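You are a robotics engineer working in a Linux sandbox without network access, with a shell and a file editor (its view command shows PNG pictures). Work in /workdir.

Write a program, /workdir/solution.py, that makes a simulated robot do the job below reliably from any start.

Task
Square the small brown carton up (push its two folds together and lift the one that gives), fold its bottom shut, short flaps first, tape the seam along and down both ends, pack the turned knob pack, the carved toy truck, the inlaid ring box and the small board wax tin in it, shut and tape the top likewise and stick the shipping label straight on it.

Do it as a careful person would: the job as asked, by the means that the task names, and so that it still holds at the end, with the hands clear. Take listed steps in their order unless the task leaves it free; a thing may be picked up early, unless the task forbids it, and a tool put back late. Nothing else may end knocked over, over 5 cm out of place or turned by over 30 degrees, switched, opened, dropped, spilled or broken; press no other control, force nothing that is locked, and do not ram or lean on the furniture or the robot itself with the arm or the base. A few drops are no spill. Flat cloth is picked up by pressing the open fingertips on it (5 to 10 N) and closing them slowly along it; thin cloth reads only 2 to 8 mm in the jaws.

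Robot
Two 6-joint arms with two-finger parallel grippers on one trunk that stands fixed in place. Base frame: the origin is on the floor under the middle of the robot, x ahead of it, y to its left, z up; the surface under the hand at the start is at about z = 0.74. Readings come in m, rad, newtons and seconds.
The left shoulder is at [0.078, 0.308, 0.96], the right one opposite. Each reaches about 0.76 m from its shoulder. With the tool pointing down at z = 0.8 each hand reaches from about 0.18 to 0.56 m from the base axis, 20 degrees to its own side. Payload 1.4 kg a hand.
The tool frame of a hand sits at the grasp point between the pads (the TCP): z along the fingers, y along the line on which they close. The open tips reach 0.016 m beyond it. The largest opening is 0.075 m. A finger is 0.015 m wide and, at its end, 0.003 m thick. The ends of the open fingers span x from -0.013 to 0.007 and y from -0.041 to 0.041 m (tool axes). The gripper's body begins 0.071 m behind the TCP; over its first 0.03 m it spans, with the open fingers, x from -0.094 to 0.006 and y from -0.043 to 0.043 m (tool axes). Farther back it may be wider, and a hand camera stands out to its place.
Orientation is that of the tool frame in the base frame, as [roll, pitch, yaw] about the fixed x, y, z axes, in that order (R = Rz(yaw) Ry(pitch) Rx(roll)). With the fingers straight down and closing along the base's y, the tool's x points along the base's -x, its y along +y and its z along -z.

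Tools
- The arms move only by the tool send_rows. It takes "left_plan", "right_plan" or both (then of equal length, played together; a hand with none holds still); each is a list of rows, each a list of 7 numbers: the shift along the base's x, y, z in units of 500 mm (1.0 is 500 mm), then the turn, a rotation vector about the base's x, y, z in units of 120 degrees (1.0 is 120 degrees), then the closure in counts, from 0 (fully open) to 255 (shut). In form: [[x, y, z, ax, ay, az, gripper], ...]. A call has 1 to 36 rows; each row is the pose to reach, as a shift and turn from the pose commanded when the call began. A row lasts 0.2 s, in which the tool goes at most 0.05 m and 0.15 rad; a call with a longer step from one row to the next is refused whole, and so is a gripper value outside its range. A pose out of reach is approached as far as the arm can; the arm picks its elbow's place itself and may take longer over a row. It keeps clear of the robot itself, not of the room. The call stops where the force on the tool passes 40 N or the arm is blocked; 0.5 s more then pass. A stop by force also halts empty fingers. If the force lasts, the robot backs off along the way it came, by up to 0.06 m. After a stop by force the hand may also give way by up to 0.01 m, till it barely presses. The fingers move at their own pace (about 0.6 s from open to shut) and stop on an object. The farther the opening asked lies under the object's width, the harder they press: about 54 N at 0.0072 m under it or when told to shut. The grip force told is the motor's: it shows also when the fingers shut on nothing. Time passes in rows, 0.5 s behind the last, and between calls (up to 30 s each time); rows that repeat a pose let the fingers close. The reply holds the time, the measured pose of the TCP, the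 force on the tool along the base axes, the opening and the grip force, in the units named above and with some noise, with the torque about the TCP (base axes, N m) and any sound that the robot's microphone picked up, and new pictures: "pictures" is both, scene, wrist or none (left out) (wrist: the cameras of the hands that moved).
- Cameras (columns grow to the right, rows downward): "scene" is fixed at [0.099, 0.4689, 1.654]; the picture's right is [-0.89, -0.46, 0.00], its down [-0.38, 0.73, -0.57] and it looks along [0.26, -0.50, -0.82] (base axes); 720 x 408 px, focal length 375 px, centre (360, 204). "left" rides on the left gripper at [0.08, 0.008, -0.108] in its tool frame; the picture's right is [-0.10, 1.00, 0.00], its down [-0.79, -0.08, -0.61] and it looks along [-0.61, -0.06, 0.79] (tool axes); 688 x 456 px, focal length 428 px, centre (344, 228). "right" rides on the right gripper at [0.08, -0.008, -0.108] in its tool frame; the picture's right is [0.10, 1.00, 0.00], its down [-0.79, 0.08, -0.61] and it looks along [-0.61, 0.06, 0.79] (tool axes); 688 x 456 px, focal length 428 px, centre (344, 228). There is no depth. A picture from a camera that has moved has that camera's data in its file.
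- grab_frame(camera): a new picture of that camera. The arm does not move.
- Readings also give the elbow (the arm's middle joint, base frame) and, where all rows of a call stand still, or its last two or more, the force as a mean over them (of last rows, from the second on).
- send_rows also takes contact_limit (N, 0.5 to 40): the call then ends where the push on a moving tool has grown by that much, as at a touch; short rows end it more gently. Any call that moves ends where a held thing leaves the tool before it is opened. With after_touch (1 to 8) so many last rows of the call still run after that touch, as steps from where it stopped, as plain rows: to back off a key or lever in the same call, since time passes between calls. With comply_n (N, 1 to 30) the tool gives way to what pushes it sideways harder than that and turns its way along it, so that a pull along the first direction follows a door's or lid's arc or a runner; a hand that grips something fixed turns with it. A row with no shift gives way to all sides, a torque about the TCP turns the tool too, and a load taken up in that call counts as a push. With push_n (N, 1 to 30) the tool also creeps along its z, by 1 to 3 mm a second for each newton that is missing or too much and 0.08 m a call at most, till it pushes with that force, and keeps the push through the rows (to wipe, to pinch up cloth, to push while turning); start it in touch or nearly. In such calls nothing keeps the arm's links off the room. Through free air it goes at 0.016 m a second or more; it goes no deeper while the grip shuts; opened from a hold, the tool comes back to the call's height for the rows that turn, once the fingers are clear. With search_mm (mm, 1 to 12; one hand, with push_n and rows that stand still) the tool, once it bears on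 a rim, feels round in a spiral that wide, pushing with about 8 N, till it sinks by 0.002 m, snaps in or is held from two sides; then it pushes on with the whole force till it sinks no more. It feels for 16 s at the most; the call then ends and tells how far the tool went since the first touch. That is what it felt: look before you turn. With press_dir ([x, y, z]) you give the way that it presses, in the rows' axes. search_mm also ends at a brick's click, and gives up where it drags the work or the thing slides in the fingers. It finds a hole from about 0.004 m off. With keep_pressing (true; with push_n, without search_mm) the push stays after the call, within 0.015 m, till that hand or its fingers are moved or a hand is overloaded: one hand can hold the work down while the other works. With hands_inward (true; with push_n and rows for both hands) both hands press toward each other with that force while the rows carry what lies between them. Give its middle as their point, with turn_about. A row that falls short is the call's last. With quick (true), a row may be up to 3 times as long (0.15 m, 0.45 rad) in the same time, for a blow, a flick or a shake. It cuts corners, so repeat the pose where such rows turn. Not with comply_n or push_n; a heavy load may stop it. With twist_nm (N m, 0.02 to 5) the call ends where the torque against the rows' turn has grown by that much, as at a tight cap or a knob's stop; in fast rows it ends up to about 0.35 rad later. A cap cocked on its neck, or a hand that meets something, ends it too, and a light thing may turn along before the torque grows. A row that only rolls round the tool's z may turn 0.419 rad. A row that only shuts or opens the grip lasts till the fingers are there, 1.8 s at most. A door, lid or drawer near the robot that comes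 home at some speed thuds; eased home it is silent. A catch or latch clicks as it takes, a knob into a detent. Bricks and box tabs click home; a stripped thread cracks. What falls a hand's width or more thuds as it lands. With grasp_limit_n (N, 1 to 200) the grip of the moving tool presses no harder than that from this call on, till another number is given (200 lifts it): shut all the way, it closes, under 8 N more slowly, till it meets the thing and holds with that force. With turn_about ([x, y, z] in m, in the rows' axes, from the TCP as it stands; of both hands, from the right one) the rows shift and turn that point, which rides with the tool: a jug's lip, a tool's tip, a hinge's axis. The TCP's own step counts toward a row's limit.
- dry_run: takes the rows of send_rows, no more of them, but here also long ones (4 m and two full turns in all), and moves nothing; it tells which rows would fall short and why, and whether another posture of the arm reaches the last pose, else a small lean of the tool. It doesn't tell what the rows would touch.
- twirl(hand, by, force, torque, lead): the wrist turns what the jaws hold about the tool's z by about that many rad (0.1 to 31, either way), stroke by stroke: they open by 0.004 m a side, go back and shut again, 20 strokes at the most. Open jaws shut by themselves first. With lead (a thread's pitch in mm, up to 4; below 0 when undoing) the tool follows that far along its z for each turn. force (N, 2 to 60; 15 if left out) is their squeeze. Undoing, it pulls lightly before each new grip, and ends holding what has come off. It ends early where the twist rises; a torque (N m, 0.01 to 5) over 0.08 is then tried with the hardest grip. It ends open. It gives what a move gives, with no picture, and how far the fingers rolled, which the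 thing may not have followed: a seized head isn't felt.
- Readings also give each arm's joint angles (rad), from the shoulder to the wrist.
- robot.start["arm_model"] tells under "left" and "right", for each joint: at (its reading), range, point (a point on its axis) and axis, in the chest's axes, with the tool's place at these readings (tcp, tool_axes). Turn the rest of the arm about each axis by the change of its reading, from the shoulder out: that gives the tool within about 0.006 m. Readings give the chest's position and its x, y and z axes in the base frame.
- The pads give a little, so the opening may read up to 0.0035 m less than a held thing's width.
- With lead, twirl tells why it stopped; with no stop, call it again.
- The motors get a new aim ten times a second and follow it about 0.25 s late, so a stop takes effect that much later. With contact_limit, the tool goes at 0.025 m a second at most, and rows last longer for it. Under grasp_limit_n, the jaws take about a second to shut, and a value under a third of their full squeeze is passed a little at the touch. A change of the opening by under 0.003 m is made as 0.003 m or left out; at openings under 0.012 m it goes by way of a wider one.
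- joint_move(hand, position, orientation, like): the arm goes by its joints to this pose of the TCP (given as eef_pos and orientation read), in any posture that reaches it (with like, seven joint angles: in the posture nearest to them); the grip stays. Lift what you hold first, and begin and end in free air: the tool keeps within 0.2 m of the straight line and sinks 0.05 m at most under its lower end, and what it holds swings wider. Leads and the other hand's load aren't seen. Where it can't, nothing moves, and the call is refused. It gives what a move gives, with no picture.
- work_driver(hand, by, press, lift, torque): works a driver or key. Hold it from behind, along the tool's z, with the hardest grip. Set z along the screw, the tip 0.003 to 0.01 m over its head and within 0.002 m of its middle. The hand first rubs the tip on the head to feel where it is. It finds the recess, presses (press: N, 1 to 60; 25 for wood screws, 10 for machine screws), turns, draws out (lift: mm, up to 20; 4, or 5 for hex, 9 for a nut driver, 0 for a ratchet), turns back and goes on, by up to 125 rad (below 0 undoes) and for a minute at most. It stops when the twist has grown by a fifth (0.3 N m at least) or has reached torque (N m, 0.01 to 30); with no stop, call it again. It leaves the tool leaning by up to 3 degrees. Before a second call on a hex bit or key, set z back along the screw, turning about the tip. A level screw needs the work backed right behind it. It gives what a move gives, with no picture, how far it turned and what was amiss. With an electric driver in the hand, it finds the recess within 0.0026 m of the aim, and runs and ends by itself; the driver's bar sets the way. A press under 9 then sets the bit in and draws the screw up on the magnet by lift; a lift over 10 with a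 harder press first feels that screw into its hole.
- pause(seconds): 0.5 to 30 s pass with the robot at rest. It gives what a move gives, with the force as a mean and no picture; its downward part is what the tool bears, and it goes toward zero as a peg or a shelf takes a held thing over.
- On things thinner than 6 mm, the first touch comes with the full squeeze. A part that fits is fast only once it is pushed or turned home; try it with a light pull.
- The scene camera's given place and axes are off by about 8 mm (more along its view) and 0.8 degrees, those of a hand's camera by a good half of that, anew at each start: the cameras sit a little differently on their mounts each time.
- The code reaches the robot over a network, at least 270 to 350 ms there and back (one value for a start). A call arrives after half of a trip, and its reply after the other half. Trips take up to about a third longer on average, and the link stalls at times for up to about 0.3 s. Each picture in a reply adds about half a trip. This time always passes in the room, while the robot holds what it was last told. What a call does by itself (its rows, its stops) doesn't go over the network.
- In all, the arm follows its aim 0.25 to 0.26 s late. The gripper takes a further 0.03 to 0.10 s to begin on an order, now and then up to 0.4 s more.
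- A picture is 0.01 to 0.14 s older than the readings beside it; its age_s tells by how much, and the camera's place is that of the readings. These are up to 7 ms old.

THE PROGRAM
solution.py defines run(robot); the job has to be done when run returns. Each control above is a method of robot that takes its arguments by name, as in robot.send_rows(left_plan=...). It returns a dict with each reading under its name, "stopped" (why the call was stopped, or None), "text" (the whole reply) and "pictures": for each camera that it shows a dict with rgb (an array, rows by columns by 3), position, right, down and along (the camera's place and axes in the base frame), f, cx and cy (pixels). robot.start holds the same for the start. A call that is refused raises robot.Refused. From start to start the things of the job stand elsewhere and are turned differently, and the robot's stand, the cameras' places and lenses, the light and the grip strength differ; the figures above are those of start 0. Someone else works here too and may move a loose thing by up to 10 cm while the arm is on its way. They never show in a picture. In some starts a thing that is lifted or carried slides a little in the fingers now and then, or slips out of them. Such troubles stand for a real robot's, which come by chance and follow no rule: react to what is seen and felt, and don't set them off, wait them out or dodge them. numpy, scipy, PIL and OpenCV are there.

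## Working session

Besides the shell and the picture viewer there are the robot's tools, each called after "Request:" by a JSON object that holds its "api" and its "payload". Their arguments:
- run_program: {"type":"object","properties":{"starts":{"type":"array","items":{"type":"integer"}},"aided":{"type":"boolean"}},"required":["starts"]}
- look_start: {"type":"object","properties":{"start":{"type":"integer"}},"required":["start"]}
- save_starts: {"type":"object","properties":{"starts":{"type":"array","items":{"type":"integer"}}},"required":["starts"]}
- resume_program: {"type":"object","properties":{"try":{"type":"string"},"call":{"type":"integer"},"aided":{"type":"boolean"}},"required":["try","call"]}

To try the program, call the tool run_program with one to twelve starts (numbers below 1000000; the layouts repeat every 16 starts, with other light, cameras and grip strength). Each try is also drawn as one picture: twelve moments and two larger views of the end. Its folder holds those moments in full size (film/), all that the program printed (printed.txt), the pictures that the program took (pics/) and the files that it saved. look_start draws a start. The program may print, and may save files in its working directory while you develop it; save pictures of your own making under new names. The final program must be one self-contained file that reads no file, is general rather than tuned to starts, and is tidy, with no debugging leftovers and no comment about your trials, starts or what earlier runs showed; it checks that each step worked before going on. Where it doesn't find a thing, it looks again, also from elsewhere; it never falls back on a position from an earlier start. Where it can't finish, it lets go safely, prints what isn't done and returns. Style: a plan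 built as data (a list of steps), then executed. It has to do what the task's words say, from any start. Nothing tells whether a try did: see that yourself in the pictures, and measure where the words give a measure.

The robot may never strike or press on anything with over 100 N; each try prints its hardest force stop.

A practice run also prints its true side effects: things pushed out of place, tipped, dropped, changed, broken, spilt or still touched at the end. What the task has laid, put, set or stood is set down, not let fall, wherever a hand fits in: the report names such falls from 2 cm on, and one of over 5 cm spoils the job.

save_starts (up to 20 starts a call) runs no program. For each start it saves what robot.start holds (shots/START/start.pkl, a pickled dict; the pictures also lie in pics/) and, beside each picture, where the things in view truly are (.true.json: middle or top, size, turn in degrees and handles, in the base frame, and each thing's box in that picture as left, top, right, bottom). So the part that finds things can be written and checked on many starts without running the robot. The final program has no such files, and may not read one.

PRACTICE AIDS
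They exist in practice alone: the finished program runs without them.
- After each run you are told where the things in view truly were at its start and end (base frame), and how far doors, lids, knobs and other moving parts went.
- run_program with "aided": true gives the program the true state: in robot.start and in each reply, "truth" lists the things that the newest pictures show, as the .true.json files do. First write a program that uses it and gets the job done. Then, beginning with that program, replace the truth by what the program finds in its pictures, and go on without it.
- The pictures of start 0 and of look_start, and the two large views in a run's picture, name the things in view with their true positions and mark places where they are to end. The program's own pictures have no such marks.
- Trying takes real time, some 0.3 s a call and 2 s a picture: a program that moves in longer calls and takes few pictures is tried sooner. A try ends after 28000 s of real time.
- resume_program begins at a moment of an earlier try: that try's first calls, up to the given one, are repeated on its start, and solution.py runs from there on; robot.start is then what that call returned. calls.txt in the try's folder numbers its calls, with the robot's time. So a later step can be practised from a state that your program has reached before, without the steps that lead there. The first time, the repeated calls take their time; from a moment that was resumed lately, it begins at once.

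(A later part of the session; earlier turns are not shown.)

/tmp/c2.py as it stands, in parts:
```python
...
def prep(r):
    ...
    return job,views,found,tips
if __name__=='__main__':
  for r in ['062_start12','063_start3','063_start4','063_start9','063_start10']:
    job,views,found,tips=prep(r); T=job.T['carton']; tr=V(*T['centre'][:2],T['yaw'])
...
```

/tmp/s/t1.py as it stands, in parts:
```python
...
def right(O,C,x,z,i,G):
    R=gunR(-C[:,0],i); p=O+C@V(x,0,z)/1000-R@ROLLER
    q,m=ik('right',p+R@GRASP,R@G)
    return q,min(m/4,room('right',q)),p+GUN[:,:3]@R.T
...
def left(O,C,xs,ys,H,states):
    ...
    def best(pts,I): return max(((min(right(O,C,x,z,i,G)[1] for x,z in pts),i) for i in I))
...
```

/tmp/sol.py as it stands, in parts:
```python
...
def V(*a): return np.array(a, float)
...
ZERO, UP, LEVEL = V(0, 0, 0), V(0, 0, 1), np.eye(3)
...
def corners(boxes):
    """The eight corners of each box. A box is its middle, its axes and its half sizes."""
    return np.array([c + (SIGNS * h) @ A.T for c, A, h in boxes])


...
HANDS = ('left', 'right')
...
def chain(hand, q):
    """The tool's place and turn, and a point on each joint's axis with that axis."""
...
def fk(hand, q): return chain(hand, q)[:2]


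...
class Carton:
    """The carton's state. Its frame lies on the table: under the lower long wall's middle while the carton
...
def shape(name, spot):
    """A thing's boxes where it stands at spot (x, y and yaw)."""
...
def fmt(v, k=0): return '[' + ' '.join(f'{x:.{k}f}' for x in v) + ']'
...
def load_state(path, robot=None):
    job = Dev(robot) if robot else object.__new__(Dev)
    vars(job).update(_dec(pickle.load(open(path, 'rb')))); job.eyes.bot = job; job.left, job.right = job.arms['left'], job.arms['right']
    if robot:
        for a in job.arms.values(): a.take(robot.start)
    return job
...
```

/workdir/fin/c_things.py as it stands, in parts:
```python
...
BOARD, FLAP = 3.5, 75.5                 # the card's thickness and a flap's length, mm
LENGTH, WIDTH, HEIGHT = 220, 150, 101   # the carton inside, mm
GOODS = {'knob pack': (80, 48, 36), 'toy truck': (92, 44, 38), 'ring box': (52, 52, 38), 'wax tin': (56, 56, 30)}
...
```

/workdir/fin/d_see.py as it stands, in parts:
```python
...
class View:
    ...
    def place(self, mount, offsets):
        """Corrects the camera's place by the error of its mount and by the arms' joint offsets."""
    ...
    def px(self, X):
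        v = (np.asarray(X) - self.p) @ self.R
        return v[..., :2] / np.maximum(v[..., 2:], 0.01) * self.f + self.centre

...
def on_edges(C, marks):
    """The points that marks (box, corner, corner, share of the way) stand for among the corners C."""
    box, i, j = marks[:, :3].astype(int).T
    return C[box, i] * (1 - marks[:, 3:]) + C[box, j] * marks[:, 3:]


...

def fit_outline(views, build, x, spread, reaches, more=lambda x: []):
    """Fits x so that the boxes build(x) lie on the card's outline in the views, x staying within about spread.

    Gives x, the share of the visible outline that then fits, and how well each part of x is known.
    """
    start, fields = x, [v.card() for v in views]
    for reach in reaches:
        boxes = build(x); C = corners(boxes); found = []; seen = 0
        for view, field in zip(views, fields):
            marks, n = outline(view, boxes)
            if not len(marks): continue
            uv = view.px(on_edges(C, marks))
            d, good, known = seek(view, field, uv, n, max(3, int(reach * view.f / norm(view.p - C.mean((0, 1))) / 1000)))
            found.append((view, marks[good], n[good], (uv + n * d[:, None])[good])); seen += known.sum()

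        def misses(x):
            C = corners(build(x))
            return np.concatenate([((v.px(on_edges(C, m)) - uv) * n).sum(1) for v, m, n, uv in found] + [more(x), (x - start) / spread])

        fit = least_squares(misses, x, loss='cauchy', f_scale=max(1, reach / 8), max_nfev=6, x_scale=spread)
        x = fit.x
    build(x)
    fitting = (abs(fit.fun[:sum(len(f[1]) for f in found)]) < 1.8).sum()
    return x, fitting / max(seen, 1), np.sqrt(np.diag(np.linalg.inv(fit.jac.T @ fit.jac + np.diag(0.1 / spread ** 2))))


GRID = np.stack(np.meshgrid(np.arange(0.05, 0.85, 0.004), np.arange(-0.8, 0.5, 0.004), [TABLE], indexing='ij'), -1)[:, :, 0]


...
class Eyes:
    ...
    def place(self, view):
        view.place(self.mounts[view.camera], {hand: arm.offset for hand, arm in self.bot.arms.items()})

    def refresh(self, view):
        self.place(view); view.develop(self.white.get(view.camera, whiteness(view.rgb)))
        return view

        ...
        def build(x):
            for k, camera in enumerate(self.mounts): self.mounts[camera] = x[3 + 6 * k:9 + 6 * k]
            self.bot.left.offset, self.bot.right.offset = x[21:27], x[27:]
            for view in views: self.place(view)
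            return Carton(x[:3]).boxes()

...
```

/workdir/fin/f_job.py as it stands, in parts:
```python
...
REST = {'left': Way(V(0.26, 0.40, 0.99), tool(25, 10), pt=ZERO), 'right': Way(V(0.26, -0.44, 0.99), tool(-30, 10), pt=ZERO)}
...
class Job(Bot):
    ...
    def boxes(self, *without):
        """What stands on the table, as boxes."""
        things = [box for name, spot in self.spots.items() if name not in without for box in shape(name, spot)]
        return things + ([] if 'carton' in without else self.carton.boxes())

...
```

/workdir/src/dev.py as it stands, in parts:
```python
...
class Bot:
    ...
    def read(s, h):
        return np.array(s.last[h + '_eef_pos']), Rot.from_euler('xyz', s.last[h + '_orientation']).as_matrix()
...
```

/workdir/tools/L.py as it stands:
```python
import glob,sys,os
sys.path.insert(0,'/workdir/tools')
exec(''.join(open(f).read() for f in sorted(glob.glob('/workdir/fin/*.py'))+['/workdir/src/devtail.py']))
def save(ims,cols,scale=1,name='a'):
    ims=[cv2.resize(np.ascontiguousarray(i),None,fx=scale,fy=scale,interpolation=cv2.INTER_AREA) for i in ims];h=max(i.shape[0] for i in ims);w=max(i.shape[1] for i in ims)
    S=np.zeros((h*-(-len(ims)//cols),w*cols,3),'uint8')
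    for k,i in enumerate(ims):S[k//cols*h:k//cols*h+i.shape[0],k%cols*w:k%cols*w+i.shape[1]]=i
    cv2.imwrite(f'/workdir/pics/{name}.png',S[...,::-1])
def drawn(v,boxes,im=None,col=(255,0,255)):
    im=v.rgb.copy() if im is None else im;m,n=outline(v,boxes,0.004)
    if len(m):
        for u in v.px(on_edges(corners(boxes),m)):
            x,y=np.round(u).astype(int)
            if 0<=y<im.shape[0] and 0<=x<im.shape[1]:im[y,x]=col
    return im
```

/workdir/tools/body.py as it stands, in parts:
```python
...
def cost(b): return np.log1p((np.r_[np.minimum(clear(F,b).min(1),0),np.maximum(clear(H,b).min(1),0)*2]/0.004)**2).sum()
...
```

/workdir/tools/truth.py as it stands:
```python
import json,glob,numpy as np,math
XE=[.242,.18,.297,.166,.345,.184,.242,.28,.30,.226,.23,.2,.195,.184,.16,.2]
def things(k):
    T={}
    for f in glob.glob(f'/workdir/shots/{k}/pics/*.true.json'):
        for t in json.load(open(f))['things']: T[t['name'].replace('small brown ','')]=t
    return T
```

```bash
cd /workdir; cat > /tmp/c3.py <<'E'
exec(open('/tmp/c2.py').read().split("if __name__")[0])
def grav2(hand,q):
    p,R,P,A=chain(hand,q)
    masses=[(1,(P[1]+P[2])/2,1.0),(2,(P[2]+P[3])/2,0.9),(3,(P[3]+P[4])/2,0.4),(5,p+R@V(-.044,0,-.11),0.6),(5,p+R@V(.06,0,-.11),0.12)]
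    return np.array([sum(np.cross(c-P[j],-UP*9.8*m)@A[j] for k,c,m in masses if k>=j) for j in range(6)])
runs=['062_start12','063_start3','063_start4','063_start9','063_start10']
D=[prep(r) for r in runs]
for job,views,found,tips in D:
    for v in views:
        if v.camera in HANDS: v.g=grav2(v.camera,v.arms[v.camera][0])
mount=V(3,3,5,7,7,7)/1000
def resid(d,x,G,w=None):
    job,views,found,tips=d
    for v in views:
        k=('left','right','scene').index(v.camera)
        off={'left':x[21:27],'right':x[27:33]}
        if v.camera in HANDS: off[v.camera]=off[v.camera]+G[:6]*v.g+G[6:12]*np.tanh(v.g/0.03)
        v.place(x[3+6*k:9+6*k],off)
    C=corners(Carton(x[:3]).boxes())
    poses=[fk(v.camera,v.arms[v.camera][0]+v.offsets[v.camera]) for v,_,_ in tips]
    r=np.concatenate([((v.px(on_edges(C,m))-uv)*n).sum(1)+G[12] for v,m,n,uv in found]+[np.repeat([v.px(p+R@e)-uv for (v,e,uv),(p,R) in zip(tips,poses)],8)/2])
    return np.sign(r)*np.sqrt(np.log1p(r*r))
def jac(f,x,h):
    r=f(x); return r,np.array([(f(x+np.eye(len(x))[i]*h[i])-r)/h[i] for i in range(len(x))]).T
S=np.r_[0.03,0.03,4,mount,mount,mount*2.5,[0.02,0.02,0.02,0.04,0.04,0.04]*2]
def solve(fixed,SG,G,W,its=6):
    X=[];X0=[]
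    for d in D:
        job=d[0];T=job.T['carton'];tr=V(*T['centre'][:2],T['yaw'])
        X.append(np.r_[job.carton.spot,*job.eyes.mounts.values(),job.left.offset,job.right.offset]);X0.append(np.r_[tr,np.zeros(30)])
    s=S.copy()
    if fixed: s[:3]=(0.0003,0.0003,0.3)
    G=G.copy();G0=G.copy();act=np.nonzero(SG)[0]
    for it in range(its):
        N=33*len(D)+len(act);H=np.zeros((N,N));b=np.zeros(N);cost=[]
        for k,d in enumerate(D):
            def f(y):
                g=G.copy();g[act]=y[33:];return resid(d,y[:33],g)*W
            r,J=jac(f,np.r_[X[k],G[act]],np.r_[S,SG[act]]*1e-4);cost.append(r@r/W/W/2)
            i=np.r_[33*k:33*k+33,33*len(D):N];H[np.ix_(i,i)]+=J.T@J;b[i]+=J.T@r
        pr=np.r_[np.tile(s,len(D)),SG[act]];dev=np.r_[np.concatenate(X)-np.concatenate(X0),(G-G0)[act]]
        dx=-np.linalg.solve(H+np.diag(1/pr**2),b+dev/pr**2)*(0.7 if it<its-1 else 1)
        for k in range(len(D)):X[k]=X[k]+dx[33*k:33*k+33]
        G[act]+=dx[33*len(D):]
    print('cost',np.round(cost),'G',np.round(G*1000,1))
    for k in range(len(D)):print('  ',np.round((X[k][:3]-X0[k][:3])*[1000,1000,1],1),np.round(np.degrees(X[k][21:]),1))
    return G
if __name__=='__main__':
    Z=np.zeros(13)
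    solve(True,Z,Z,0.5)
    G=solve(True,np.r_[0,.005,.005,.02,.02,.1,0,0,0,.01,.01,.01,1],Z,0.5,8)
    for W in (0.5,0.2): solve(False,Z,G,W)
    solve(False,Z,Z,0.2)
E
time python3 /tmp/c3.py
```

```text
cost [520. 288. 293. 414. 358.] G [0. 0. 0. 0. 0. 0. 0. 0. 0. 0. 0. 0. 0.]
   [-0.8 -0.   0.5] [-0.6 -0.5  1.   0.1  0.2  0.5 -0.5 -0.1 -0.5  0.7 -1.1  0.3]
   [ 0.2 -0.1  0.2] [-0.2  0.7  0.1 -0.9 -0.3 -2.  -0.8  0.6 -0.3 -0.4 -1.3 -0.3]
   [ 0.4  0.1 -0.7] [ 0.3 -0.   0.4 -1.3 -0.4 -4.3 -1.2 -0.4  0.  -0.5 -2.5 -0.3]
   [-0.7  0.1  0.2] [-1.4  1.3 -1.3  4.3 -0.5 -2.5  0.4 -0.3  0.1 -0.2  0.2 -3.8]
   [-0.8  0.3  0.6] [-1.1  0.  -0.2  2.4  0.  -0.7  0.1  1.4 -0.6  0.2 -0.  -5.3]
cost [333. 298. 297. 391. 289.] G [ 0.000e+00  5.000e-01 -2.000e-01  7.000e+00 -4.100e+00  1.710e+01
  0.000e+00  0.000e+00  0.000e+00  8.000e-01  2.000e+00  2.500e+00
  7.027e+02]
   [-0.9  0.   0.5] [-0.3 -0.7  1.1 -0.1  0.4  0.7 -0.4 -0.6 -0.3  0.7 -1.1  0.3]
   [ 0.6 -0.2  0.2] [-0.2  0.4  0.3 -1.1 -0.1 -1.9 -0.7  0.1 -0.3 -0.1 -1.2 -0.4]
   [ 0.4  0.1 -0.7] [ 0.3 -0.5  0.6 -1.5 -0.3 -4.6 -1.2 -0.7  0.2 -0.5 -2.6 -0.3]
   [-0.3  0.2  0.2] [-1.4  0.7 -1.   4.3 -0.5 -2.4  0.5 -0.8  0.2 -0.   0.3 -3.7]
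   [-0.8  0.3  0.5] [-1.1 -0.4  0.1  2.3  0.  -0.6  0.2  0.7 -0.5  0.7  0.1 -5.2]
cost [292. 276. 282. 347. 194.] G [ 0.000e+00  5.000e-01 -2.000e-01  7.000e+00 -4.100e+00  1.710e+01
  0.000e+00  0.000e+00  0.000e+00  8.000e-01  2.000e+00  2.500e+00
  7.027e+02]
   [-3.   0.8  0.5] [-0.2 -0.7  1.4 -0.3  0.3  0.6 -0.3 -0.7  0.2  0.3 -1.1  0.5]
   [ 2.1 -1.1 -0.1] [-0.2  0.7 -0.5 -0.5 -0.  -2.1 -0.9 -0.2 -0.3 -0.2 -1.2 -0.3]
   [ 2.3  0.6 -0.7] [ 0.1 -0.5  0.6 -1.6 -0.4 -4.8 -1.2 -1.   0.2 -0.5 -2.7 -0.3]
   [-4.   8.1  1.4] [-1.6  0.3  0.2  4.  -0.5 -1.   1.6 -0.6  0.1  0.   0.3 -3.7]
   [-6.3  0.5  0.7] [-0.6 -0.4  0.5  2.   0.1 -0.5  0.5 -0.3  0.5  0.7  0.2 -5. ]
cost [335. 301. 349. 381. 207.] G [ 0.000e+00  5.000e-01 -2.000e-01  7.000e+00 -4.100e+00  1.710e+01
  0.000e+00  0.000e+00  0.000e+00  8.000e-01  2.000e+00  2.500e+00
  7.027e+02]
   [-3.   0.4  0.4] [-0.2 -0.5  0.9  0.1  0.3  0.7 -0.4 -0.7  0.1  0.4 -1.1  0.6]
   [ 2.2 -0.8  0.1] [-0.2  0.5 -0.2 -0.7 -0.  -2.  -0.8 -0.3 -0.3 -0.1 -1.2 -0.4]
   [ 3.7 -1.6 -0.6] [ 0.1 -0.5  0.1 -1.2 -0.6 -4.5 -1.5 -0.8 -0.2 -0.3 -2.7 -0.7]
   [-3.7  6.3  1.2] [-1.4  0.3  0.1  3.9 -0.4 -1.3  1.4 -0.5 -0.   0.1  0.3 -3.7]
   [-6.2  1.1  0.7] [-0.6 -0.3  0.5  2.   0.1 -0.4  0.7 -0.2  0.4  0.7  0.2 -4.9]
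cost [445. 304. 325. 347. 282.] G [0. 0. 0. 0. 0. 0. 0. 0. 0. 0. 0. 0. 0.]
   [-5.5  2.6  0.7] [-0.2 -0.   0.9  0.3  0.1  0.8  0.  -0.4  0.4 -0.  -1.1  0.8]
   [1.2 0.  0.3] [-0.3  0.6  0.1 -1.  -0.3 -1.9 -0.7  0.2 -0.1 -0.4 -1.3 -0.5]
   [ 2.8  0.1 -0.5] [ 0.1 -0.2  0.2 -1.  -0.6 -4.2 -1.3 -0.5 -0.2 -0.3 -2.7 -0.5]
   [-4.9  6.3  1.2] [-1.4  0.8  0.   3.8 -0.5 -1.4  1.3 -0.1  0.1 -0.1  0.3 -3.8]
   [-7.3  0.3  0.7] [-0.5  0.2  0.2  2.2  0.1 -0.3  0.6  0.2  0.6  0.3  0.2 -4.8]
real	0m17.617s
user	0m29.802s
sys	0m0.292s
```

```bash
cd /workdir; cat > /tmp/c4.py <<'E'
exec(open('/tmp/c3.py').read().split("if __name__")[0])
for d in D: print(d[0].T['carton']['size'],d[0].T['carton inside']['size'],[round(v.f) for v in d[1][:2]+d[1][-1:]])
G=np.r_[0,.0005,0,.007,-.004,.017,0,0,0,.0008,.002,.0025,0.7]
def fit(d,extra,fixed=True,W=0.5):
    job,views,found,tips=d;T=job.T['carton'];tr=V(*T['centre'][:2],T['yaw'])
    x=np.r_[job.carton.spot,*job.eyes.mounts.values(),job.left.offset,job.right.offset,np.zeros(len(extra))];x0=np.r_[tr,np.zeros(30+len(extra))]
    s=np.r_[S,np.maximum(extra,1e-9)];h=s*1e-4;h[33:]=1e-6
    if fixed:s[:3]=(0.0003,0.0003,0.3)
    def f(x):
        e=x[33:];out=[]
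        for v in views:
            k=('left','right','scene').index(v.camera);off={'left':x[21:27],'right':x[27:33]}
            if v.camera in HANDS: off[v.camera]=off[v.camera]+G[:6]*v.g+G[6:12]*np.tanh(v.g/0.03)
            v.place(x[3+6*k:9+6*k],off)
            if k<2: v.p=v.p+e[9+3*k:12+3*k]
        def px(v,X):
            k=('left','right','scene').index(v.camera);u=(v.px(X)-v.centre)/v.f
            return u*(1+e[k]+e[3+k]*(u*u).sum(-1,keepdims=True))*v.f+v.centre
        C=corners(Carton(x[:3]).boxes())
        poses=[fk(v.camera,v.arms[v.camera][0]+v.offsets[v.camera]) for v,_,_ in tips]
        r=np.concatenate([((px(v,on_edges(C,m))-uv)*n).sum(1)+G[12]+e[6+('left','right','scene').index(v.camera)] for v,m,n,uv in found]+[np.repeat([px(v,p+R@ee)-uv for (v,ee,uv),(p,R) in zip(tips,poses)],8)/2])
        return np.sign(r)*np.sqrt(np.log1p(r*r))*W
    for it in range(7):
        r,J=jac(f,x,h);x=x-0.8*np.linalg.solve(J.T@J+np.diag(1/s**2),J.T@r+(x-x0)/s**2)
    print('  cost %.0f'%(r@r/W/W/2),np.round((x[:3]-tr)*[1000,1000,1],1),np.round(x[33:][np.array(extra)>0]*1000,1))
for name,extra in (('bias',[0]*6+[1]*3+[0]*6),('focal',[.03]*3+[0]*3+[1]*3+[0]*6),('k1',[.03]*3+[.1]*3+[1]*3+[0]*6),('base',[0]*6+[1]*3+[.004]*6)):
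    print(name)
    for d in D: fit(d,extra)
E
time python3 /tmp/c4.py
```

```text
Traceback (most recent call last):
  File "/tmp/c4.py", line 1, in <module>
    exec(open('/tmp/c3.py').read().split("if __name__")[0])
    ~~~~^^^^^^^^^^^^^^^^^^^^^^^^^^^^^^^^^^^^^^^^^^^^^^^^^^^
  File "<string>", line 1
    exec(open('/tmp/c2.py').read().split("
                                         ^
SyntaxError: unterminated string literal (detected at line 1)

real	0m0.036s
user	0m0.031s
sys	0m0.004s
```

```bash
cd /workdir; sed -i '1s/.*/exec(open("\/tmp\/c3.py").read().rsplit("if __name__",1)[0])/' /tmp/c4.py; time python3 /tmp/c4.py
```

```text
[0.22, 0.101, 0.004] [0.208, 0.138] [560, 428, 428]
[0.22, 0.101, 0.004] [0.208, 0.138] [518, 428, 428]
[0.22, 0.101, 0.004] [0.208, 0.138] [461, 428, 428]
[0.22, 0.101, 0.004] [0.208, 0.138] [507, 428, 428]
[0.22, 0.101, 0.004] [0.208, 0.138] [560, 428, 428]
bias
  cost 305 [-0.5 -0.2  0.5] [ 863.7  592.6 -491.4]
  cost 255 [0.3 0.1 0.2] [-1483.6  -600.2  -760.6]
  cost 283 [ 0.3  0.1 -0.7] [-428.4 -934.8 -899.1]
  cost 388 [-0.2  0.2  0.2] [ 402.6  233.7 -678.2]
  cost 287 [-0.7  0.2  0.6] [322.5 989.3 -78.6]
focal
  cost 298 [-0.5 -0.1  0.4] [  -0.9  -13.    -7.8  860.9  796.1 -208.5]
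  cost 252 [0.3 0.1 0.2] [ 4.0000e-01 -7.3000e+00 -1.2800e+01 -1.4916e+03 -5.9470e+02 -3.5460e+02]
  cost 263 [ 0.3  0.1 -0.8] [ -22.5   -8.9   -8.4  457.3 -691.4 -641.3]
  cost 378 [-0.2  0.2  0.2] [  11.8   -9.1   -4.5   86.1  294.4 -565.8]
  cost 284 [-0.7  0.2  0.6] [  -4.3   -1.5   -6.5  434.1 1013.   -64.7]
k1
  cost 298 [-0.5 -0.1  0.4] [-9.000e-01 -1.370e+01 -7.800e+00 -2.000e-01  8.000e+00  1.400e+00
  8.626e+02  7.793e+02 -2.089e+02]
  cost 245 [0.4 0.  0.3] [   -4.9    -7.1   -12.     25.8     5.5    -3.6 -1635.1  -533.1  -369.5]
  cost 262 [ 0.3  0.1 -0.7] [ -18.8  -12.4   -9.6  -14.1    8.9   26.   290.1 -576.5 -617.7]
  cost 369 [-0.2  0.2  0.2] [   5.7   -7.7   -7.7   34.4   -2.6   28.8  266.   278.  -419.1]
  cost 272 [-0.7  0.2  0.6] [-10.2   6.9  -6.6  29.8  -9.4   4.3 840.9 706.7 -66.4]
base
  cost 285 [-0.2 -0.   0.4] [ 6.725e+02  2.741e+02 -4.885e+02  1.300e+00 -1.000e-01 -5.000e-01
  1.800e+00 -7.000e-01  1.000e+00]
  cost 207 [0.1 0.  0.2] [-2.1005e+03  4.1000e+01 -7.6130e+02 -1.0000e-01  2.2000e+00  6.6000e+00
 -1.6000e+00 -3.0000e-01  1.0000e-01]
  cost 247 [ 0.1  0.1 -0.7] [-5.454e+02 -3.769e+02 -9.031e+02  4.000e-01  9.000e-01  5.000e+00
 -2.800e+00 -4.000e-01  3.600e+00]
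  cost 336 [-0.2  0.1  0.3] [ 1.503e+02  6.212e+02 -6.782e+02  2.500e+00 -1.900e+00 -4.000e-01
 -1.500e+00  1.000e-01  5.900e+00]
  cost 238 [-0.4  0.1  0.5] [-4.370e+01  6.693e+02 -8.330e+01  4.700e+00 -8.000e-01 -5.000e+00
  3.000e+00  6.000e-01 -1.500e+00]
real	0m20.511s
user	0m20.323s
sys	0m0.341s
```

```bash
cd /workdir; cat > /tmp/c5.py <<'E'
exec(open("/tmp/c3.py").read().rsplit("if __name__",1)[0])
G=np.r_[0,.0005,0,.007,-.004,.017,0,0,0,.0008,.002,.0025,0.7]
for job,views,found,tips in D:
    last={h:REST[h].solve(h)[0] for h in HANDS}
    for v in views:
        if v.camera in HANDS: q=v.arms[v.camera][0];v.dir=np.tanh((q-last[v.camera])/0.01);last[v.camera]=q;v.q=q-V(0,.6,1.5,0,1.57,0)
def fit(d,extra,fixed=True,W=0.5):
    job,views,found,tips=d;T=job.T['carton'];tr=V(*T['centre'][:2],T['yaw'])
    x=np.r_[job.carton.spot,*job.eyes.mounts.values(),job.left.offset,job.right.offset,np.zeros(len(extra))];x0=np.r_[tr,np.zeros(30+len(extra))]
    s=np.r_[S,np.maximum(extra,1e-9)];h=s*1e-4;h[33:]=1e-6
    if fixed:s[:3]=(0.0003,0.0003,0.3)
    def f(x):
        e=x[33:];out=[]
        for v in views:
            k=('left','right','scene').index(v.camera);off={'left':x[21:27],'right':x[27:33]}
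            if v.camera in HANDS: off[v.camera]=off[v.camera]+e[9:15]*v.g+e[15:21]*np.tanh(v.g/0.03)+e[3:9]*v.dir+e[21+6*k:27+6*k]*v.q
            v.place(x[3+6*k:9+6*k],off)
        C=corners(Carton(x[:3]).boxes())
        poses=[fk(v.camera,v.arms[v.camera][0]+v.offsets[v.camera]) for v,_,_ in tips]
        r=np.concatenate([((v.px(on_edges(C,m))-uv)*n).sum(1)+e[('left','right','scene').index(v.camera)] for v,m,n,uv in found]+[np.repeat([v.px(p+R@ee)-uv for (v,ee,uv),(p,R) in zip(tips,poses)],8)/2])
        return np.sign(r)*np.sqrt(np.log1p(r*r))*W
    for it in range(8):
        r,J=jac(f,x,h);x=x-0.8*np.linalg.solve(J.T@J+np.diag(1/s**2),J.T@r+(x-x0)/s**2)
    print('  cost %.0f'%(r@r/W/W/2),fmt((x[:3]-tr)*[1000,1000,1],1),fmt(x[33:36],1),fmt(x[36:][np.array(extra[3:])>0]*1000,1))
z=[0]*6
for name,extra in (('dir',[1]*3+[.005]*6+z+z+z+z),('dir+g',[1]*3+[.005]*6+[0,.003,.003,.02,.02,.05]+z+z+z),('scale',[1]*3+z+[0,.003,.003,.02,.02,.05]+z+[.01]*12)):
    print(name)
    for d in D: fit(d,extra)
E
time python3 /tmp/c5.py
```

```text
dir
  cost 330 [-0.3 -0.0 0.3] [1.1 1.8 0.1] [-1.4 -1.3 1.0 -0.4 -0.3 -6.2]
  cost 215 [0.4 -0.0 0.3] [0.4 -0.4 -0.2] [-3.2 -0.3 -0.3 -1.5 -1.7 -2.1]
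  cost 197 [0.2 0.0 -0.5] [0.1 -0.5 -0.4] [-2.0 1.6 -0.2 0.6 -0.4 -4.0]
  cost 276 [-0.2 0.1 0.3] [1.0 0.6 -0.2] [-5.6 1.3 1.1 1.9 -1.5 4.7]
  cost 275 [-0.6 0.0 0.8] [0.4 1.6 -0.1] [-1.8 -1.4 -0.5 -0.1 0.5 -1.6]
dir+g
  cost 217 [-0.3 -0.1 0.4] [0.6 1.3 0.1] [-2.2 -1.0 2.1 1.6 -1.9 -2.9 1.4 0.1 8.4 -7.6 54.9]
  cost 114 [0.1 0.1 0.2] [0.4 -0.8 -0.2] [-2.6 -2.3 -0.9 -2.8 -0.6 -2.3 2.8 3.2 7.5 13.6 -1.3]
  cost 168 [0.1 0.0 -0.8] [-0.3 -0.4 -0.3] [-2.4 -0.1 1.6 1.2 -0.4 -3.6 1.4 -0.1 5.3 19.8 -1.0]
  cost 262 [-0.2 0.1 0.2] [0.9 0.6 -0.2] [-5.5 1.0 0.6 1.4 -1.5 3.7 0.6 0.3 6.0 1.2 -29.2]
  cost 215 [-0.4 0.1 0.5] [0.5 1.8 -0.1] [-1.8 -1.4 -0.1 0.7 -0.8 -1.5 0.1 0.5 11.1 -8.0 56.2]
scale
  cost 219 [-0.3 0.0 0.5] [1.7 0.8 0.1] [0.3 2.7 7.0 1.9 92.4 -2.2 0.1 -2.6 -0.8 -1.9 2.0 -8.9 6.6 2.9 -2.6 -0.8 2.2]
  cost 153 [0.1 0.2 -0.0] [-0.3 -1.1 -0.2] [2.2 3.2 7.7 19.9 39.7 4.9 2.0 -1.4 -1.2 13.5 -0.9 -5.5 -1.5 0.5 0.9 0.2 0.2]
  cost 162 [0.1 0.1 -0.8] [-0.4 -0.2 -0.3] [1.5 2.7 6.4 12.0 -39.5 -1.6 8.7 3.3 -1.8 3.6 -5.8 -2.0 7.5 2.2 -1.5 0.3 -0.9]
  cost 255 [-0.2 0.1 0.3] [0.7 -0.2 -0.2] [0.9 3.4 2.9 29.0 -49.0 -13.6 -16.9 1.2 8.0 11.6 -3.1 -7.6 7.2 1.3 -1.2 12.1 -0.2]
  cost 184 [-0.3 0.0 0.5] [0.4 2.2 -0.1] [1.0 1.1 3.6 -0.5 -65.5 -3.1 -6.2 1.3 -2.5 5.9 -4.8 -3.3 -5.5 3.7 1.5 6.6 -4.8]
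real	0m22.397s
user	0m34.176s
sys	0m0.471s
```

```bash
cd /workdir; cat > /tmp/c6.py <<'E'
exec(open("/tmp/c5.py").read().split("def fit(")[0])
def fit(d,W,flex,bl,bias):
    job,views,found,tips=d;T=job.T['carton'];tr=V(*T['centre'][:2],T['yaw'])
    x=np.r_[job.carton.spot,*job.eyes.mounts.values(),job.left.offset,job.right.offset,np.zeros(5)];x0=np.r_[tr,np.zeros(35)]
    s=np.r_[S,[bias]*3,bl,bl];h=s*1e-4;h[33:]=1e-6
    def f(x):
        e=x[33:]
        for v in views:
            k=('left','right','scene').index(v.camera);off={'left':x[21:27],'right':x[27:33]}
            if v.camera in HANDS: off[v.camera]=off[v.camera]+flex*(v.g-grav2('left',V(0,.6,1.5,0,1.57,0)))+V(e[3+k]-.0025,0,0,0,0,-.002)*v.dir
            v.place(x[3+6*k:9+6*k],off)
        C=corners(Carton(x[:3]).boxes())
        poses=[fk(v.camera,v.arms[v.camera][0]+v.offsets[v.camera]) for v,_,_ in tips]
        r=np.concatenate([((v.px(on_edges(C,m))-uv)*n).sum(1)+e[('left','right','scene').index(v.camera)] for v,m,n,uv in found]+[np.repeat([v.px(p+R@ee)-uv for (v,ee,uv),(p,R) in zip(tips,poses)],8)/2])
        return np.sign(r)*np.sqrt(np.log1p(r*r))*W
    for it in range(8):
        r,J=jac(f,x,h);x=x-0.8*np.linalg.solve(J.T@J+np.diag(1/s**2),J.T@r+(x-x0)/s**2)
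    return ' %.0f'%(r@r/W/W/2)+fmt((x[:3]-tr)*[1000,1000,1],1)
F=V(0,1.3,1,7.5,5,0)/1000
for a in ((.3,F,.002,1),(.3,F,1e-9,1),(.3,F*0,1e-9,1),(.3,F,1e-9,1e-9),(.12,F,1e-9,1),(.3,F*1.6,.002,1)):
    print(a[0],a[1][1],a[2:],*[fit(d,*a) for d in D])
E
time python3 /tmp/c6.py
```

```text
0.3 0.0013 (0.002, 1)  272[-4.0 0.5 0.6]  183[1.2 2.1 0.4]  183[2.9 -1.4 -0.8]  265[-5.8 6.2 1.2]  228[-7.9 1.5 0.8]
0.3 0.0013 (1e-09, 1)  295[-4.0 0.3 0.6]  186[1.3 2.1 0.5]  190[2.9 -2.0 -0.9]  286[-5.3 6.4 1.1]  254[-8.1 2.5 0.9]
0.3 0.0 (1e-09, 1)  373[-3.2 -0.7 0.2]  232[1.8 1.7 0.6]  213[4.6 -1.8 -0.7]  315[-3.6 5.8 1.1]  230[-6.2 0.6 0.9]
0.3 0.0013 (1e-09, 1e-09)  302[-4.5 0.7 0.6]  190[1.5 1.5 0.4]  190[2.5 -2.9 -1.0]  284[-5.1 7.1 1.2]  260[-8.1 1.7 0.8]
0.12 0.0013 (1e-09, 1)  366[-4.6 1.1 0.7]  237[1.9 1.9 0.5]  363[3.3 1.3 -0.2]  383[-5.9 3.6 0.8]  289[-8.5 1.1 0.7]
0.3 0.00208 (0.002, 1)  1893[-12.8 -6.0 0.0]  3451[-23.4 6.7 1.7]  1877[-2.1 -7.5 -1.4]  1992[-1.2 12.2 1.7]  796[-6.5 3.8 1.1]
real	1m28.047s
user	1m52.026s
sys	0m0.397s
```

```bash
cd /workdir; python3 - <<'E'
import re
s=open('fin/d_see.py').read()
old=s[s.index("        def misses(x):\n            C = corners(build(x))"):s.index("GRID = ")]
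new='''        def misses(x):
            C = corners(build(x))
            pixels = np.concatenate([((v.px(on_edges(C, m)) - uv) * n).sum(1) for v, m, n, uv in found] + [more(x)])
            return np.r_[0.4 * softened(pixels / max(1, reach / 8)), (x - start) / spread]

        fit = least_squares(misses, x, max_nfev=6, x_scale=spread)
        x = fit.x
    build(x)
    fitting = (abs(fit.fun[:sum(len(f[1]) for f in found)]) < 0.4 * softened(1.8)).sum()
    return x, fitting / max(seen, 1), np.sqrt(np.diag(np.linalg.inv(fit.jac.T @ fit.jac)))


'''
s=s.replace(old,new).replace("def fit_outline(",'''def softened(misses):
    """Misses made smaller the larger they are, so that a few wild ones do not lead a fit."""
    return np.sign(misses) * np.sqrt(np.log1p(np.square(misses)))


def fit_outline(''')
open('fin/d_see.py','w').write(s)
E
cat > /tmp/v1.py <<'E'
exec(open('/workdir/tools/L.py').read())
job=load_state('/workdir/runs/063_start3/s1.pkl');vs=[job.eyes.refresh(v) for v in job.views]
save([v.rgb for v in vs],4,0.55)
E
python3 /tmp/v1.py
```

```text
(no output)
```

View /workdir/pics/a.png

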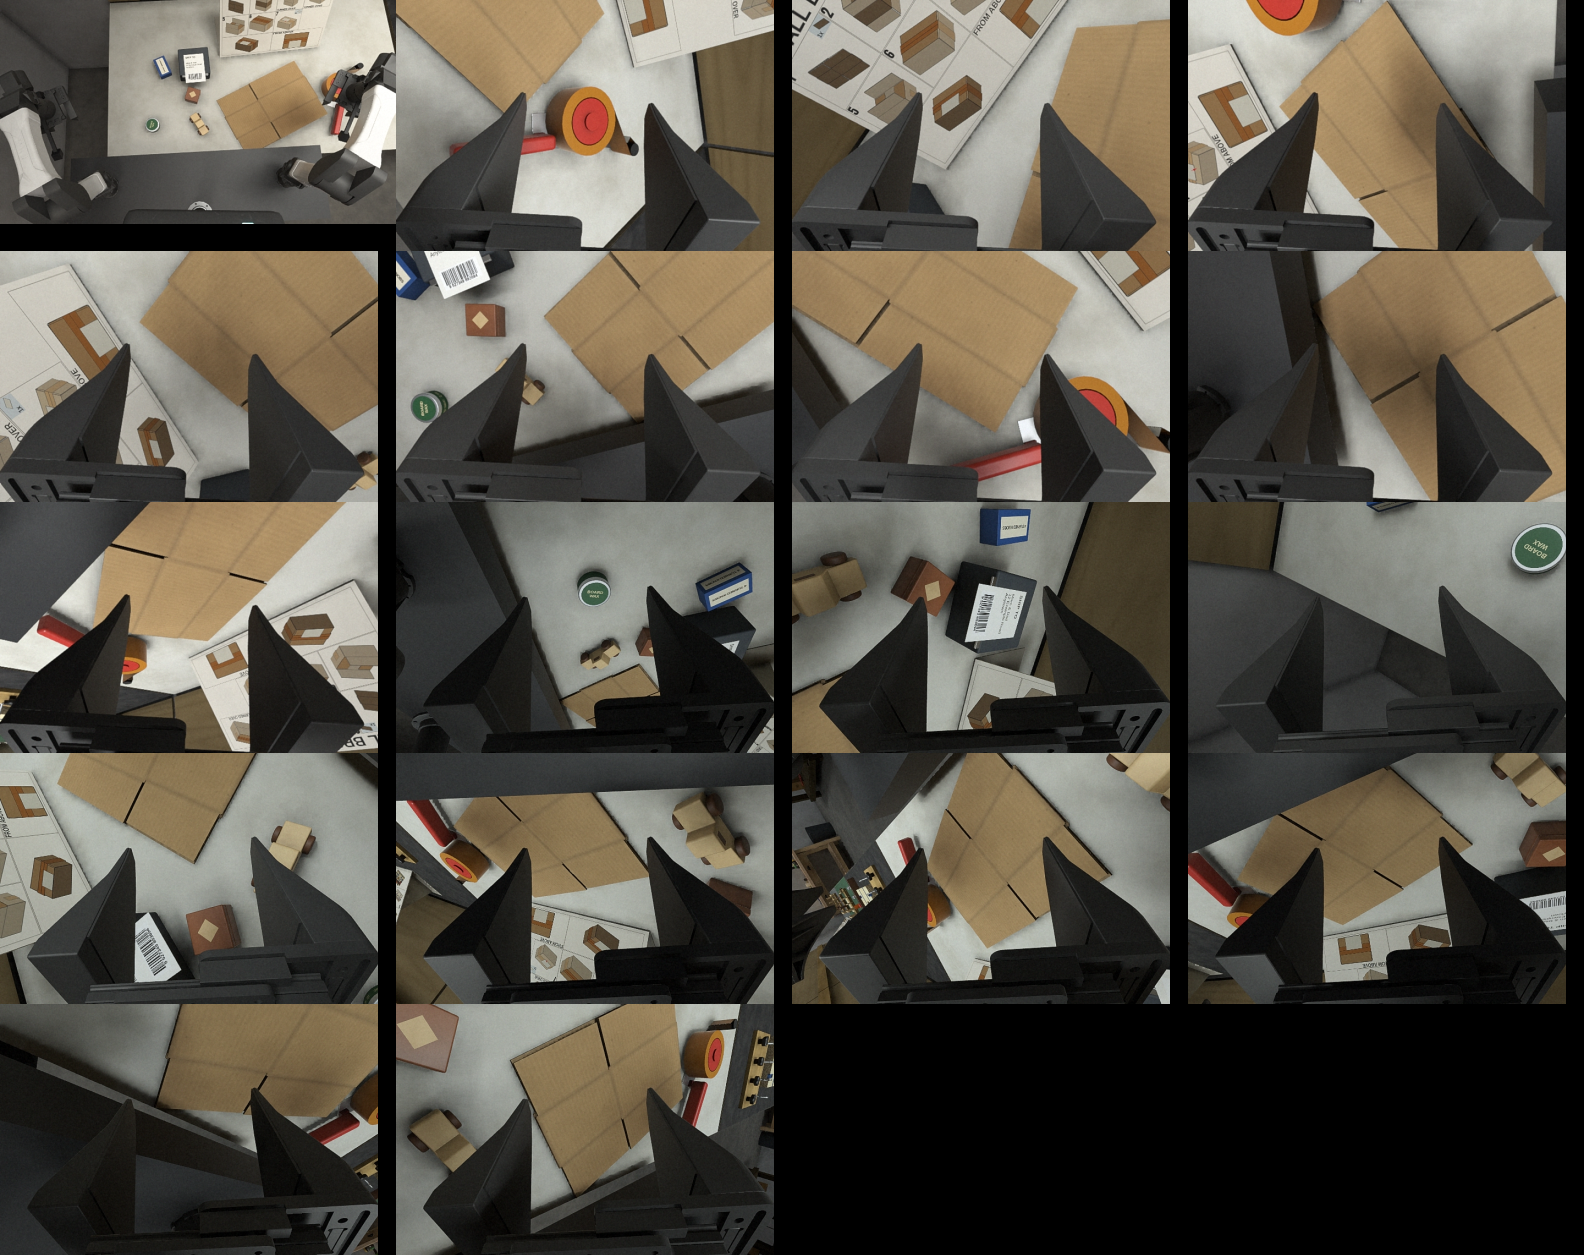

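```bash
cd /workdir; cat > /tmp/v2.py <<'E'
exec(open('/workdir/tools/L.py').read())
from truth import *
for r in ['062_start12','063_start3','063_start10']:
    T=load_state(f'/workdir/runs/{r}/s1.pkl').T
    print(T.get('carton leaflet'),T['label feeder'],T['red tape gun'],T['shipping label'])
for k in range(16):
    T=things(k);l=T.get('carton leaflet');print(k,XE[k],l and {a:l[a] for a in l if a not in('name','box')})
E
python3 /tmp/v2.py | cut -c1-900
```

```text
{'name': 'carton leaflet', 'centre': [0.74, -0.284, 0.873], 'size': [0.42, 0.193, 0.265], 'yaw': -86.0, 'tilt': 0, 'foot_top_z': [0.74, 1.005]} {'name': 'label feeder', 'centre': [0.526, 0.081, 0.777], 'size': [0.12, 0.118, 0.075], 'yaw': -118.0, 'tilt': 0, 'foot_top_z': [0.74, 0.815]} {'name': 'red tape gun', 'centre': [0.429, -0.498, 0.769], 'size': [0.307, 0.125, 0.058], 'yaw': 14.0, 'tilt': 0, 'foot_top_z': [0.74, 0.798], 'handles': [[0.343, -0.538, 0.769]]} {'name': 'shipping label', 'centre': [0.503, 0.093, 0.815], 'size': [0.076, 0.114, 0.0], 'yaw': -118.0, 'tilt': 0, 'foot_top_z': [0.814, 0.816]}
{'name': 'carton leaflet', 'centre': [0.665, -0.323, 0.873], 'size': [0.42, 0.193, 0.265], 'yaw': -87.0, 'tilt': 0, 'foot_top_z': [0.74, 1.005]} {'name': 'label feeder', 'centre': [0.514, -0.01, 0.777], 'size': [0.12, 0.118, 0.075], 'yaw': -88.0, 'tilt': 0, 'foot_top_z': [0.74, 0.815]} {'name': 'red tape gun', 'centre': [0.356, -0.57, 0.769], 'size': [0.307, 0.125, 0.058], 'yaw': -21.0, 'tilt': 0, 'foot_top_z': [0.74, 0.798], 'handles': [[0.262, -0.553, 0.769]]} {'name': 'shipping label', 'centre': [0.488, -0.011, 0.815], 'size': [0.076, 0.114, 0.0], 'yaw': -88.0, 'tilt': 0, 'foot_top_z': [0.814, 0.816]}
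{'name': 'carton leaflet', 'centre': [0.809, -0.125, 0.873], 'size': [0.42, 0.193, 0.265], 'yaw': -90.0, 'tilt': 0, 'foot_top_z': [0.74, 1.005]} {'name': 'label feeder', 'centre': [0.613, 0.066, 0.777], 'size': [0.12, 0.118, 0.075], 'yaw': -125.0, 'tilt': 0, 'foot_top_z': [0.74, 0.815]} {'name': 'red tape gun', 'centre': [0.459, -0.375, 0.769], 'size': [0.307, 0.125, 0.058], 'yaw': 2.0, 'tilt': 0, 'foot_top_z': [0.74, 0.798], 'handles': [[0.366, -0.396, 0.769]]} {'name': 'shipping label', 'centre': [0.592, 0.081, 0.815], 'size': [0.076, 0.114, 0.0], 'yaw': -125.0, 'tilt': 0, 'foot_top_z': [0.814, 0.816]}
0 0.242 None
1 0.18 {'centre': [0.714, -0.252, 0.873], 'size': [0.42, 0.193, 0.265], 'yaw': -86.0, 'tilt': 0, 'foot_top_z': [0.74, 1.005]}
2 0.297 None
3 0.166 {'centre': [0.665, -0.323, 0.873], 'size': [0.42, 0.193, 0.265], 'yaw': -87.0, 'tilt': 0, 'foot_top_z': [0.74, 1.005]}
4 0.345 None
5 0.184 None
6 0.242 None
7 0.28 None
8 0.3 None
9 0.226 None
10 0.23 None
11 0.2 None
12 0.195 None
13 0.184 None
14 0.16 None
15 0.2 None
```

View /workdir/pics/lay.png

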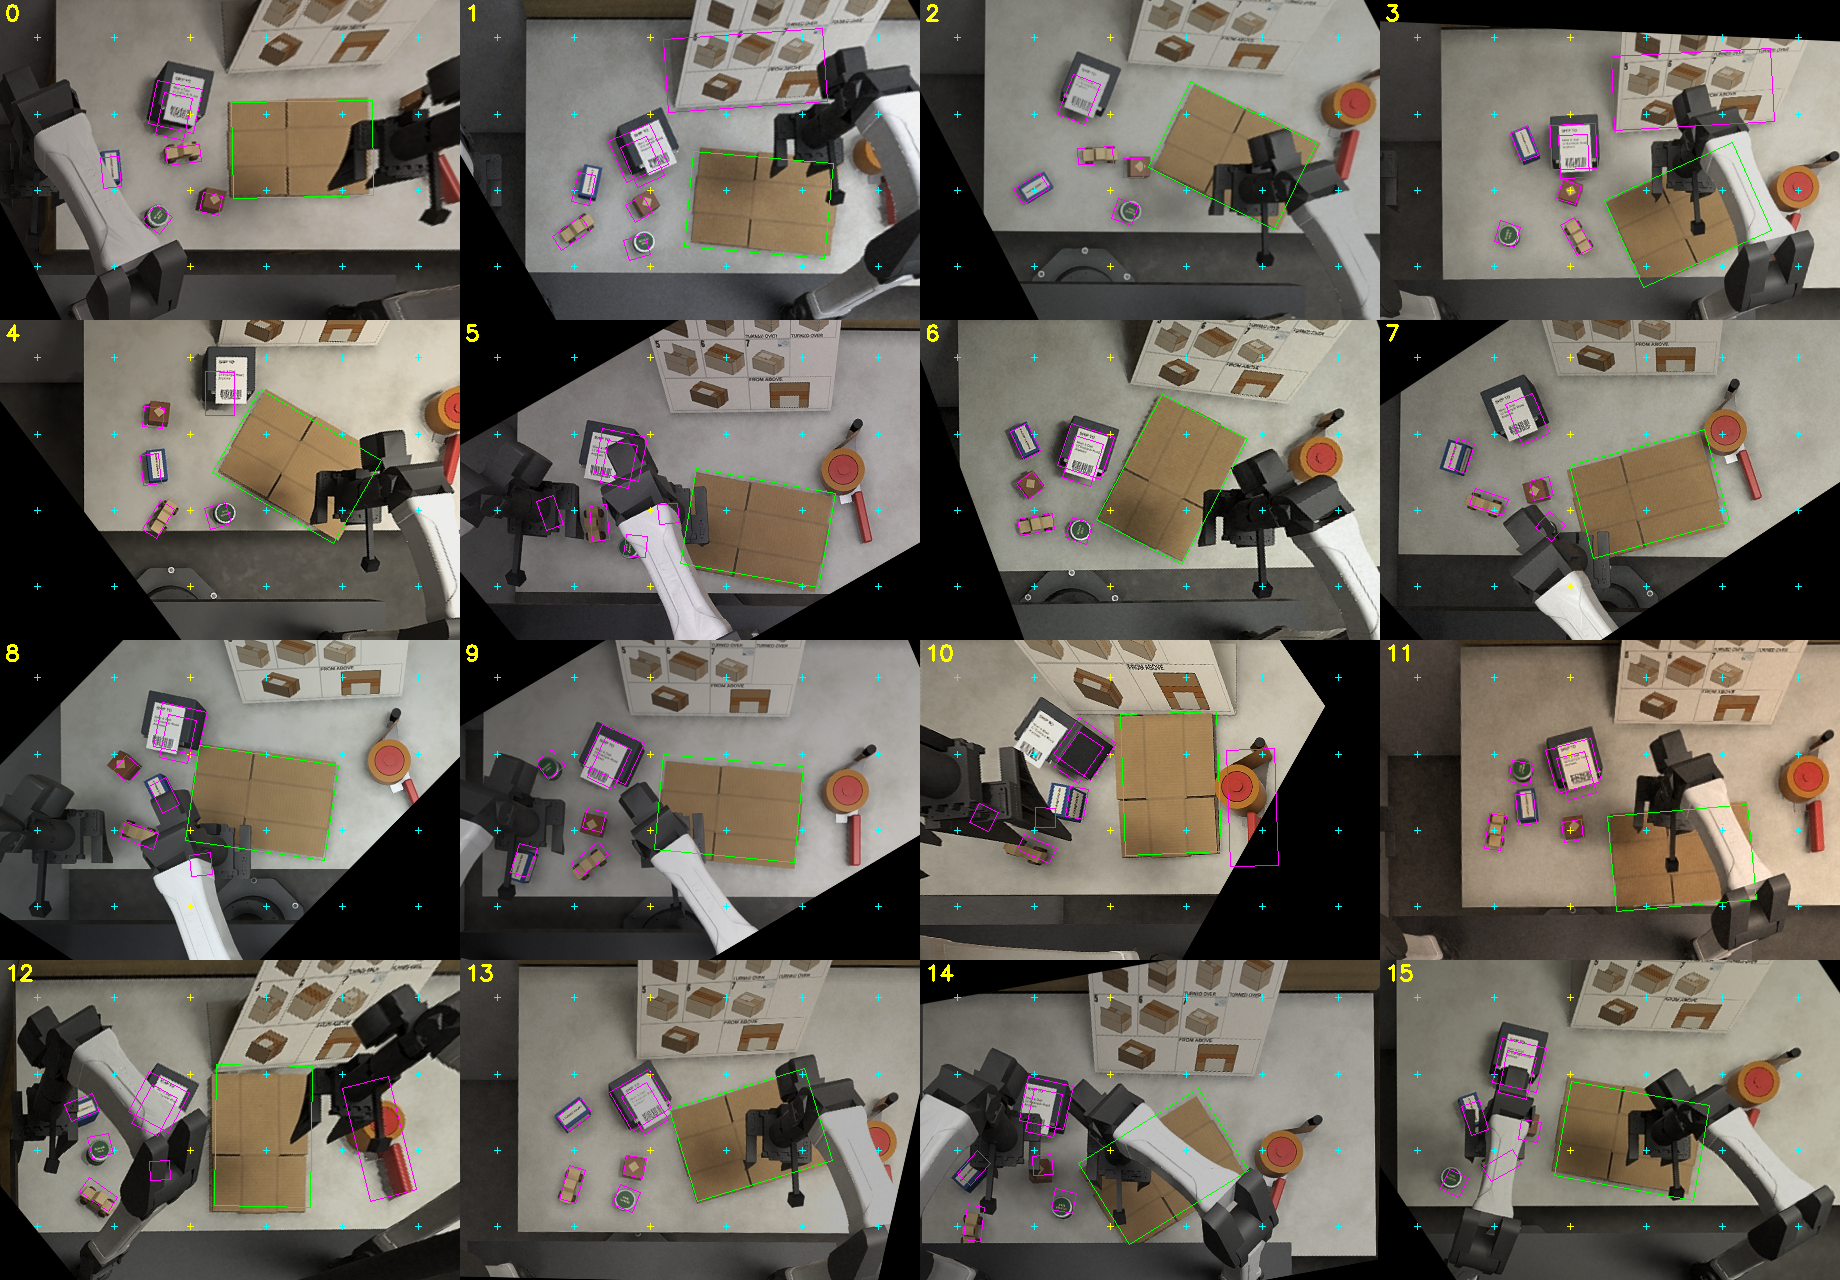

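```bash
cd /workdir; cat > /tmp/v3.py <<'E'
exec(open('/workdir/tools/L.py').read())
J=[load_state(f'/workdir/runs/{r}/s1.pkl') for r in ['062_start12','063_start3','063_start4','063_start9','063_start10']]
ims=[]
for job in J:
    for v in job.views: job.eyes.refresh(v)
for name,r in (('turned knob pack',.06),('carved toy truck',.06),('inlaid ring box',.05),('small board wax tin',.05),('label feeder',.11)):
    c=[]
    for job in J:
        P=V(*job.T[name]['centre']);best=[]
        for v in job.views:
            u=v.px(P);d=(P-v.p)@v.R[:,2];k=int(r*v.f/max(d,.01));x,y=u.astype(int)
            if d>.05 and k<x<v.rgb.shape[1]-k and k<y<v.rgb.shape[0]-k and v.hidden[y-k:y+k,x-k:x+k].mean()<.22: best.append((d,cv2.resize(v.rgb[y-k:y+k,x-k:x+k],(190,190),interpolation=cv2.INTER_CUBIC)))
        best.sort(key=lambda b:b[0]);c+=[b[1] for b in best[:2]]
    ims+=(c+[np.zeros((190,190,3),'uint8')]*9)[:9]
save(ims,9)
E
python3 /tmp/v3.py
```

```text
(no output)
```

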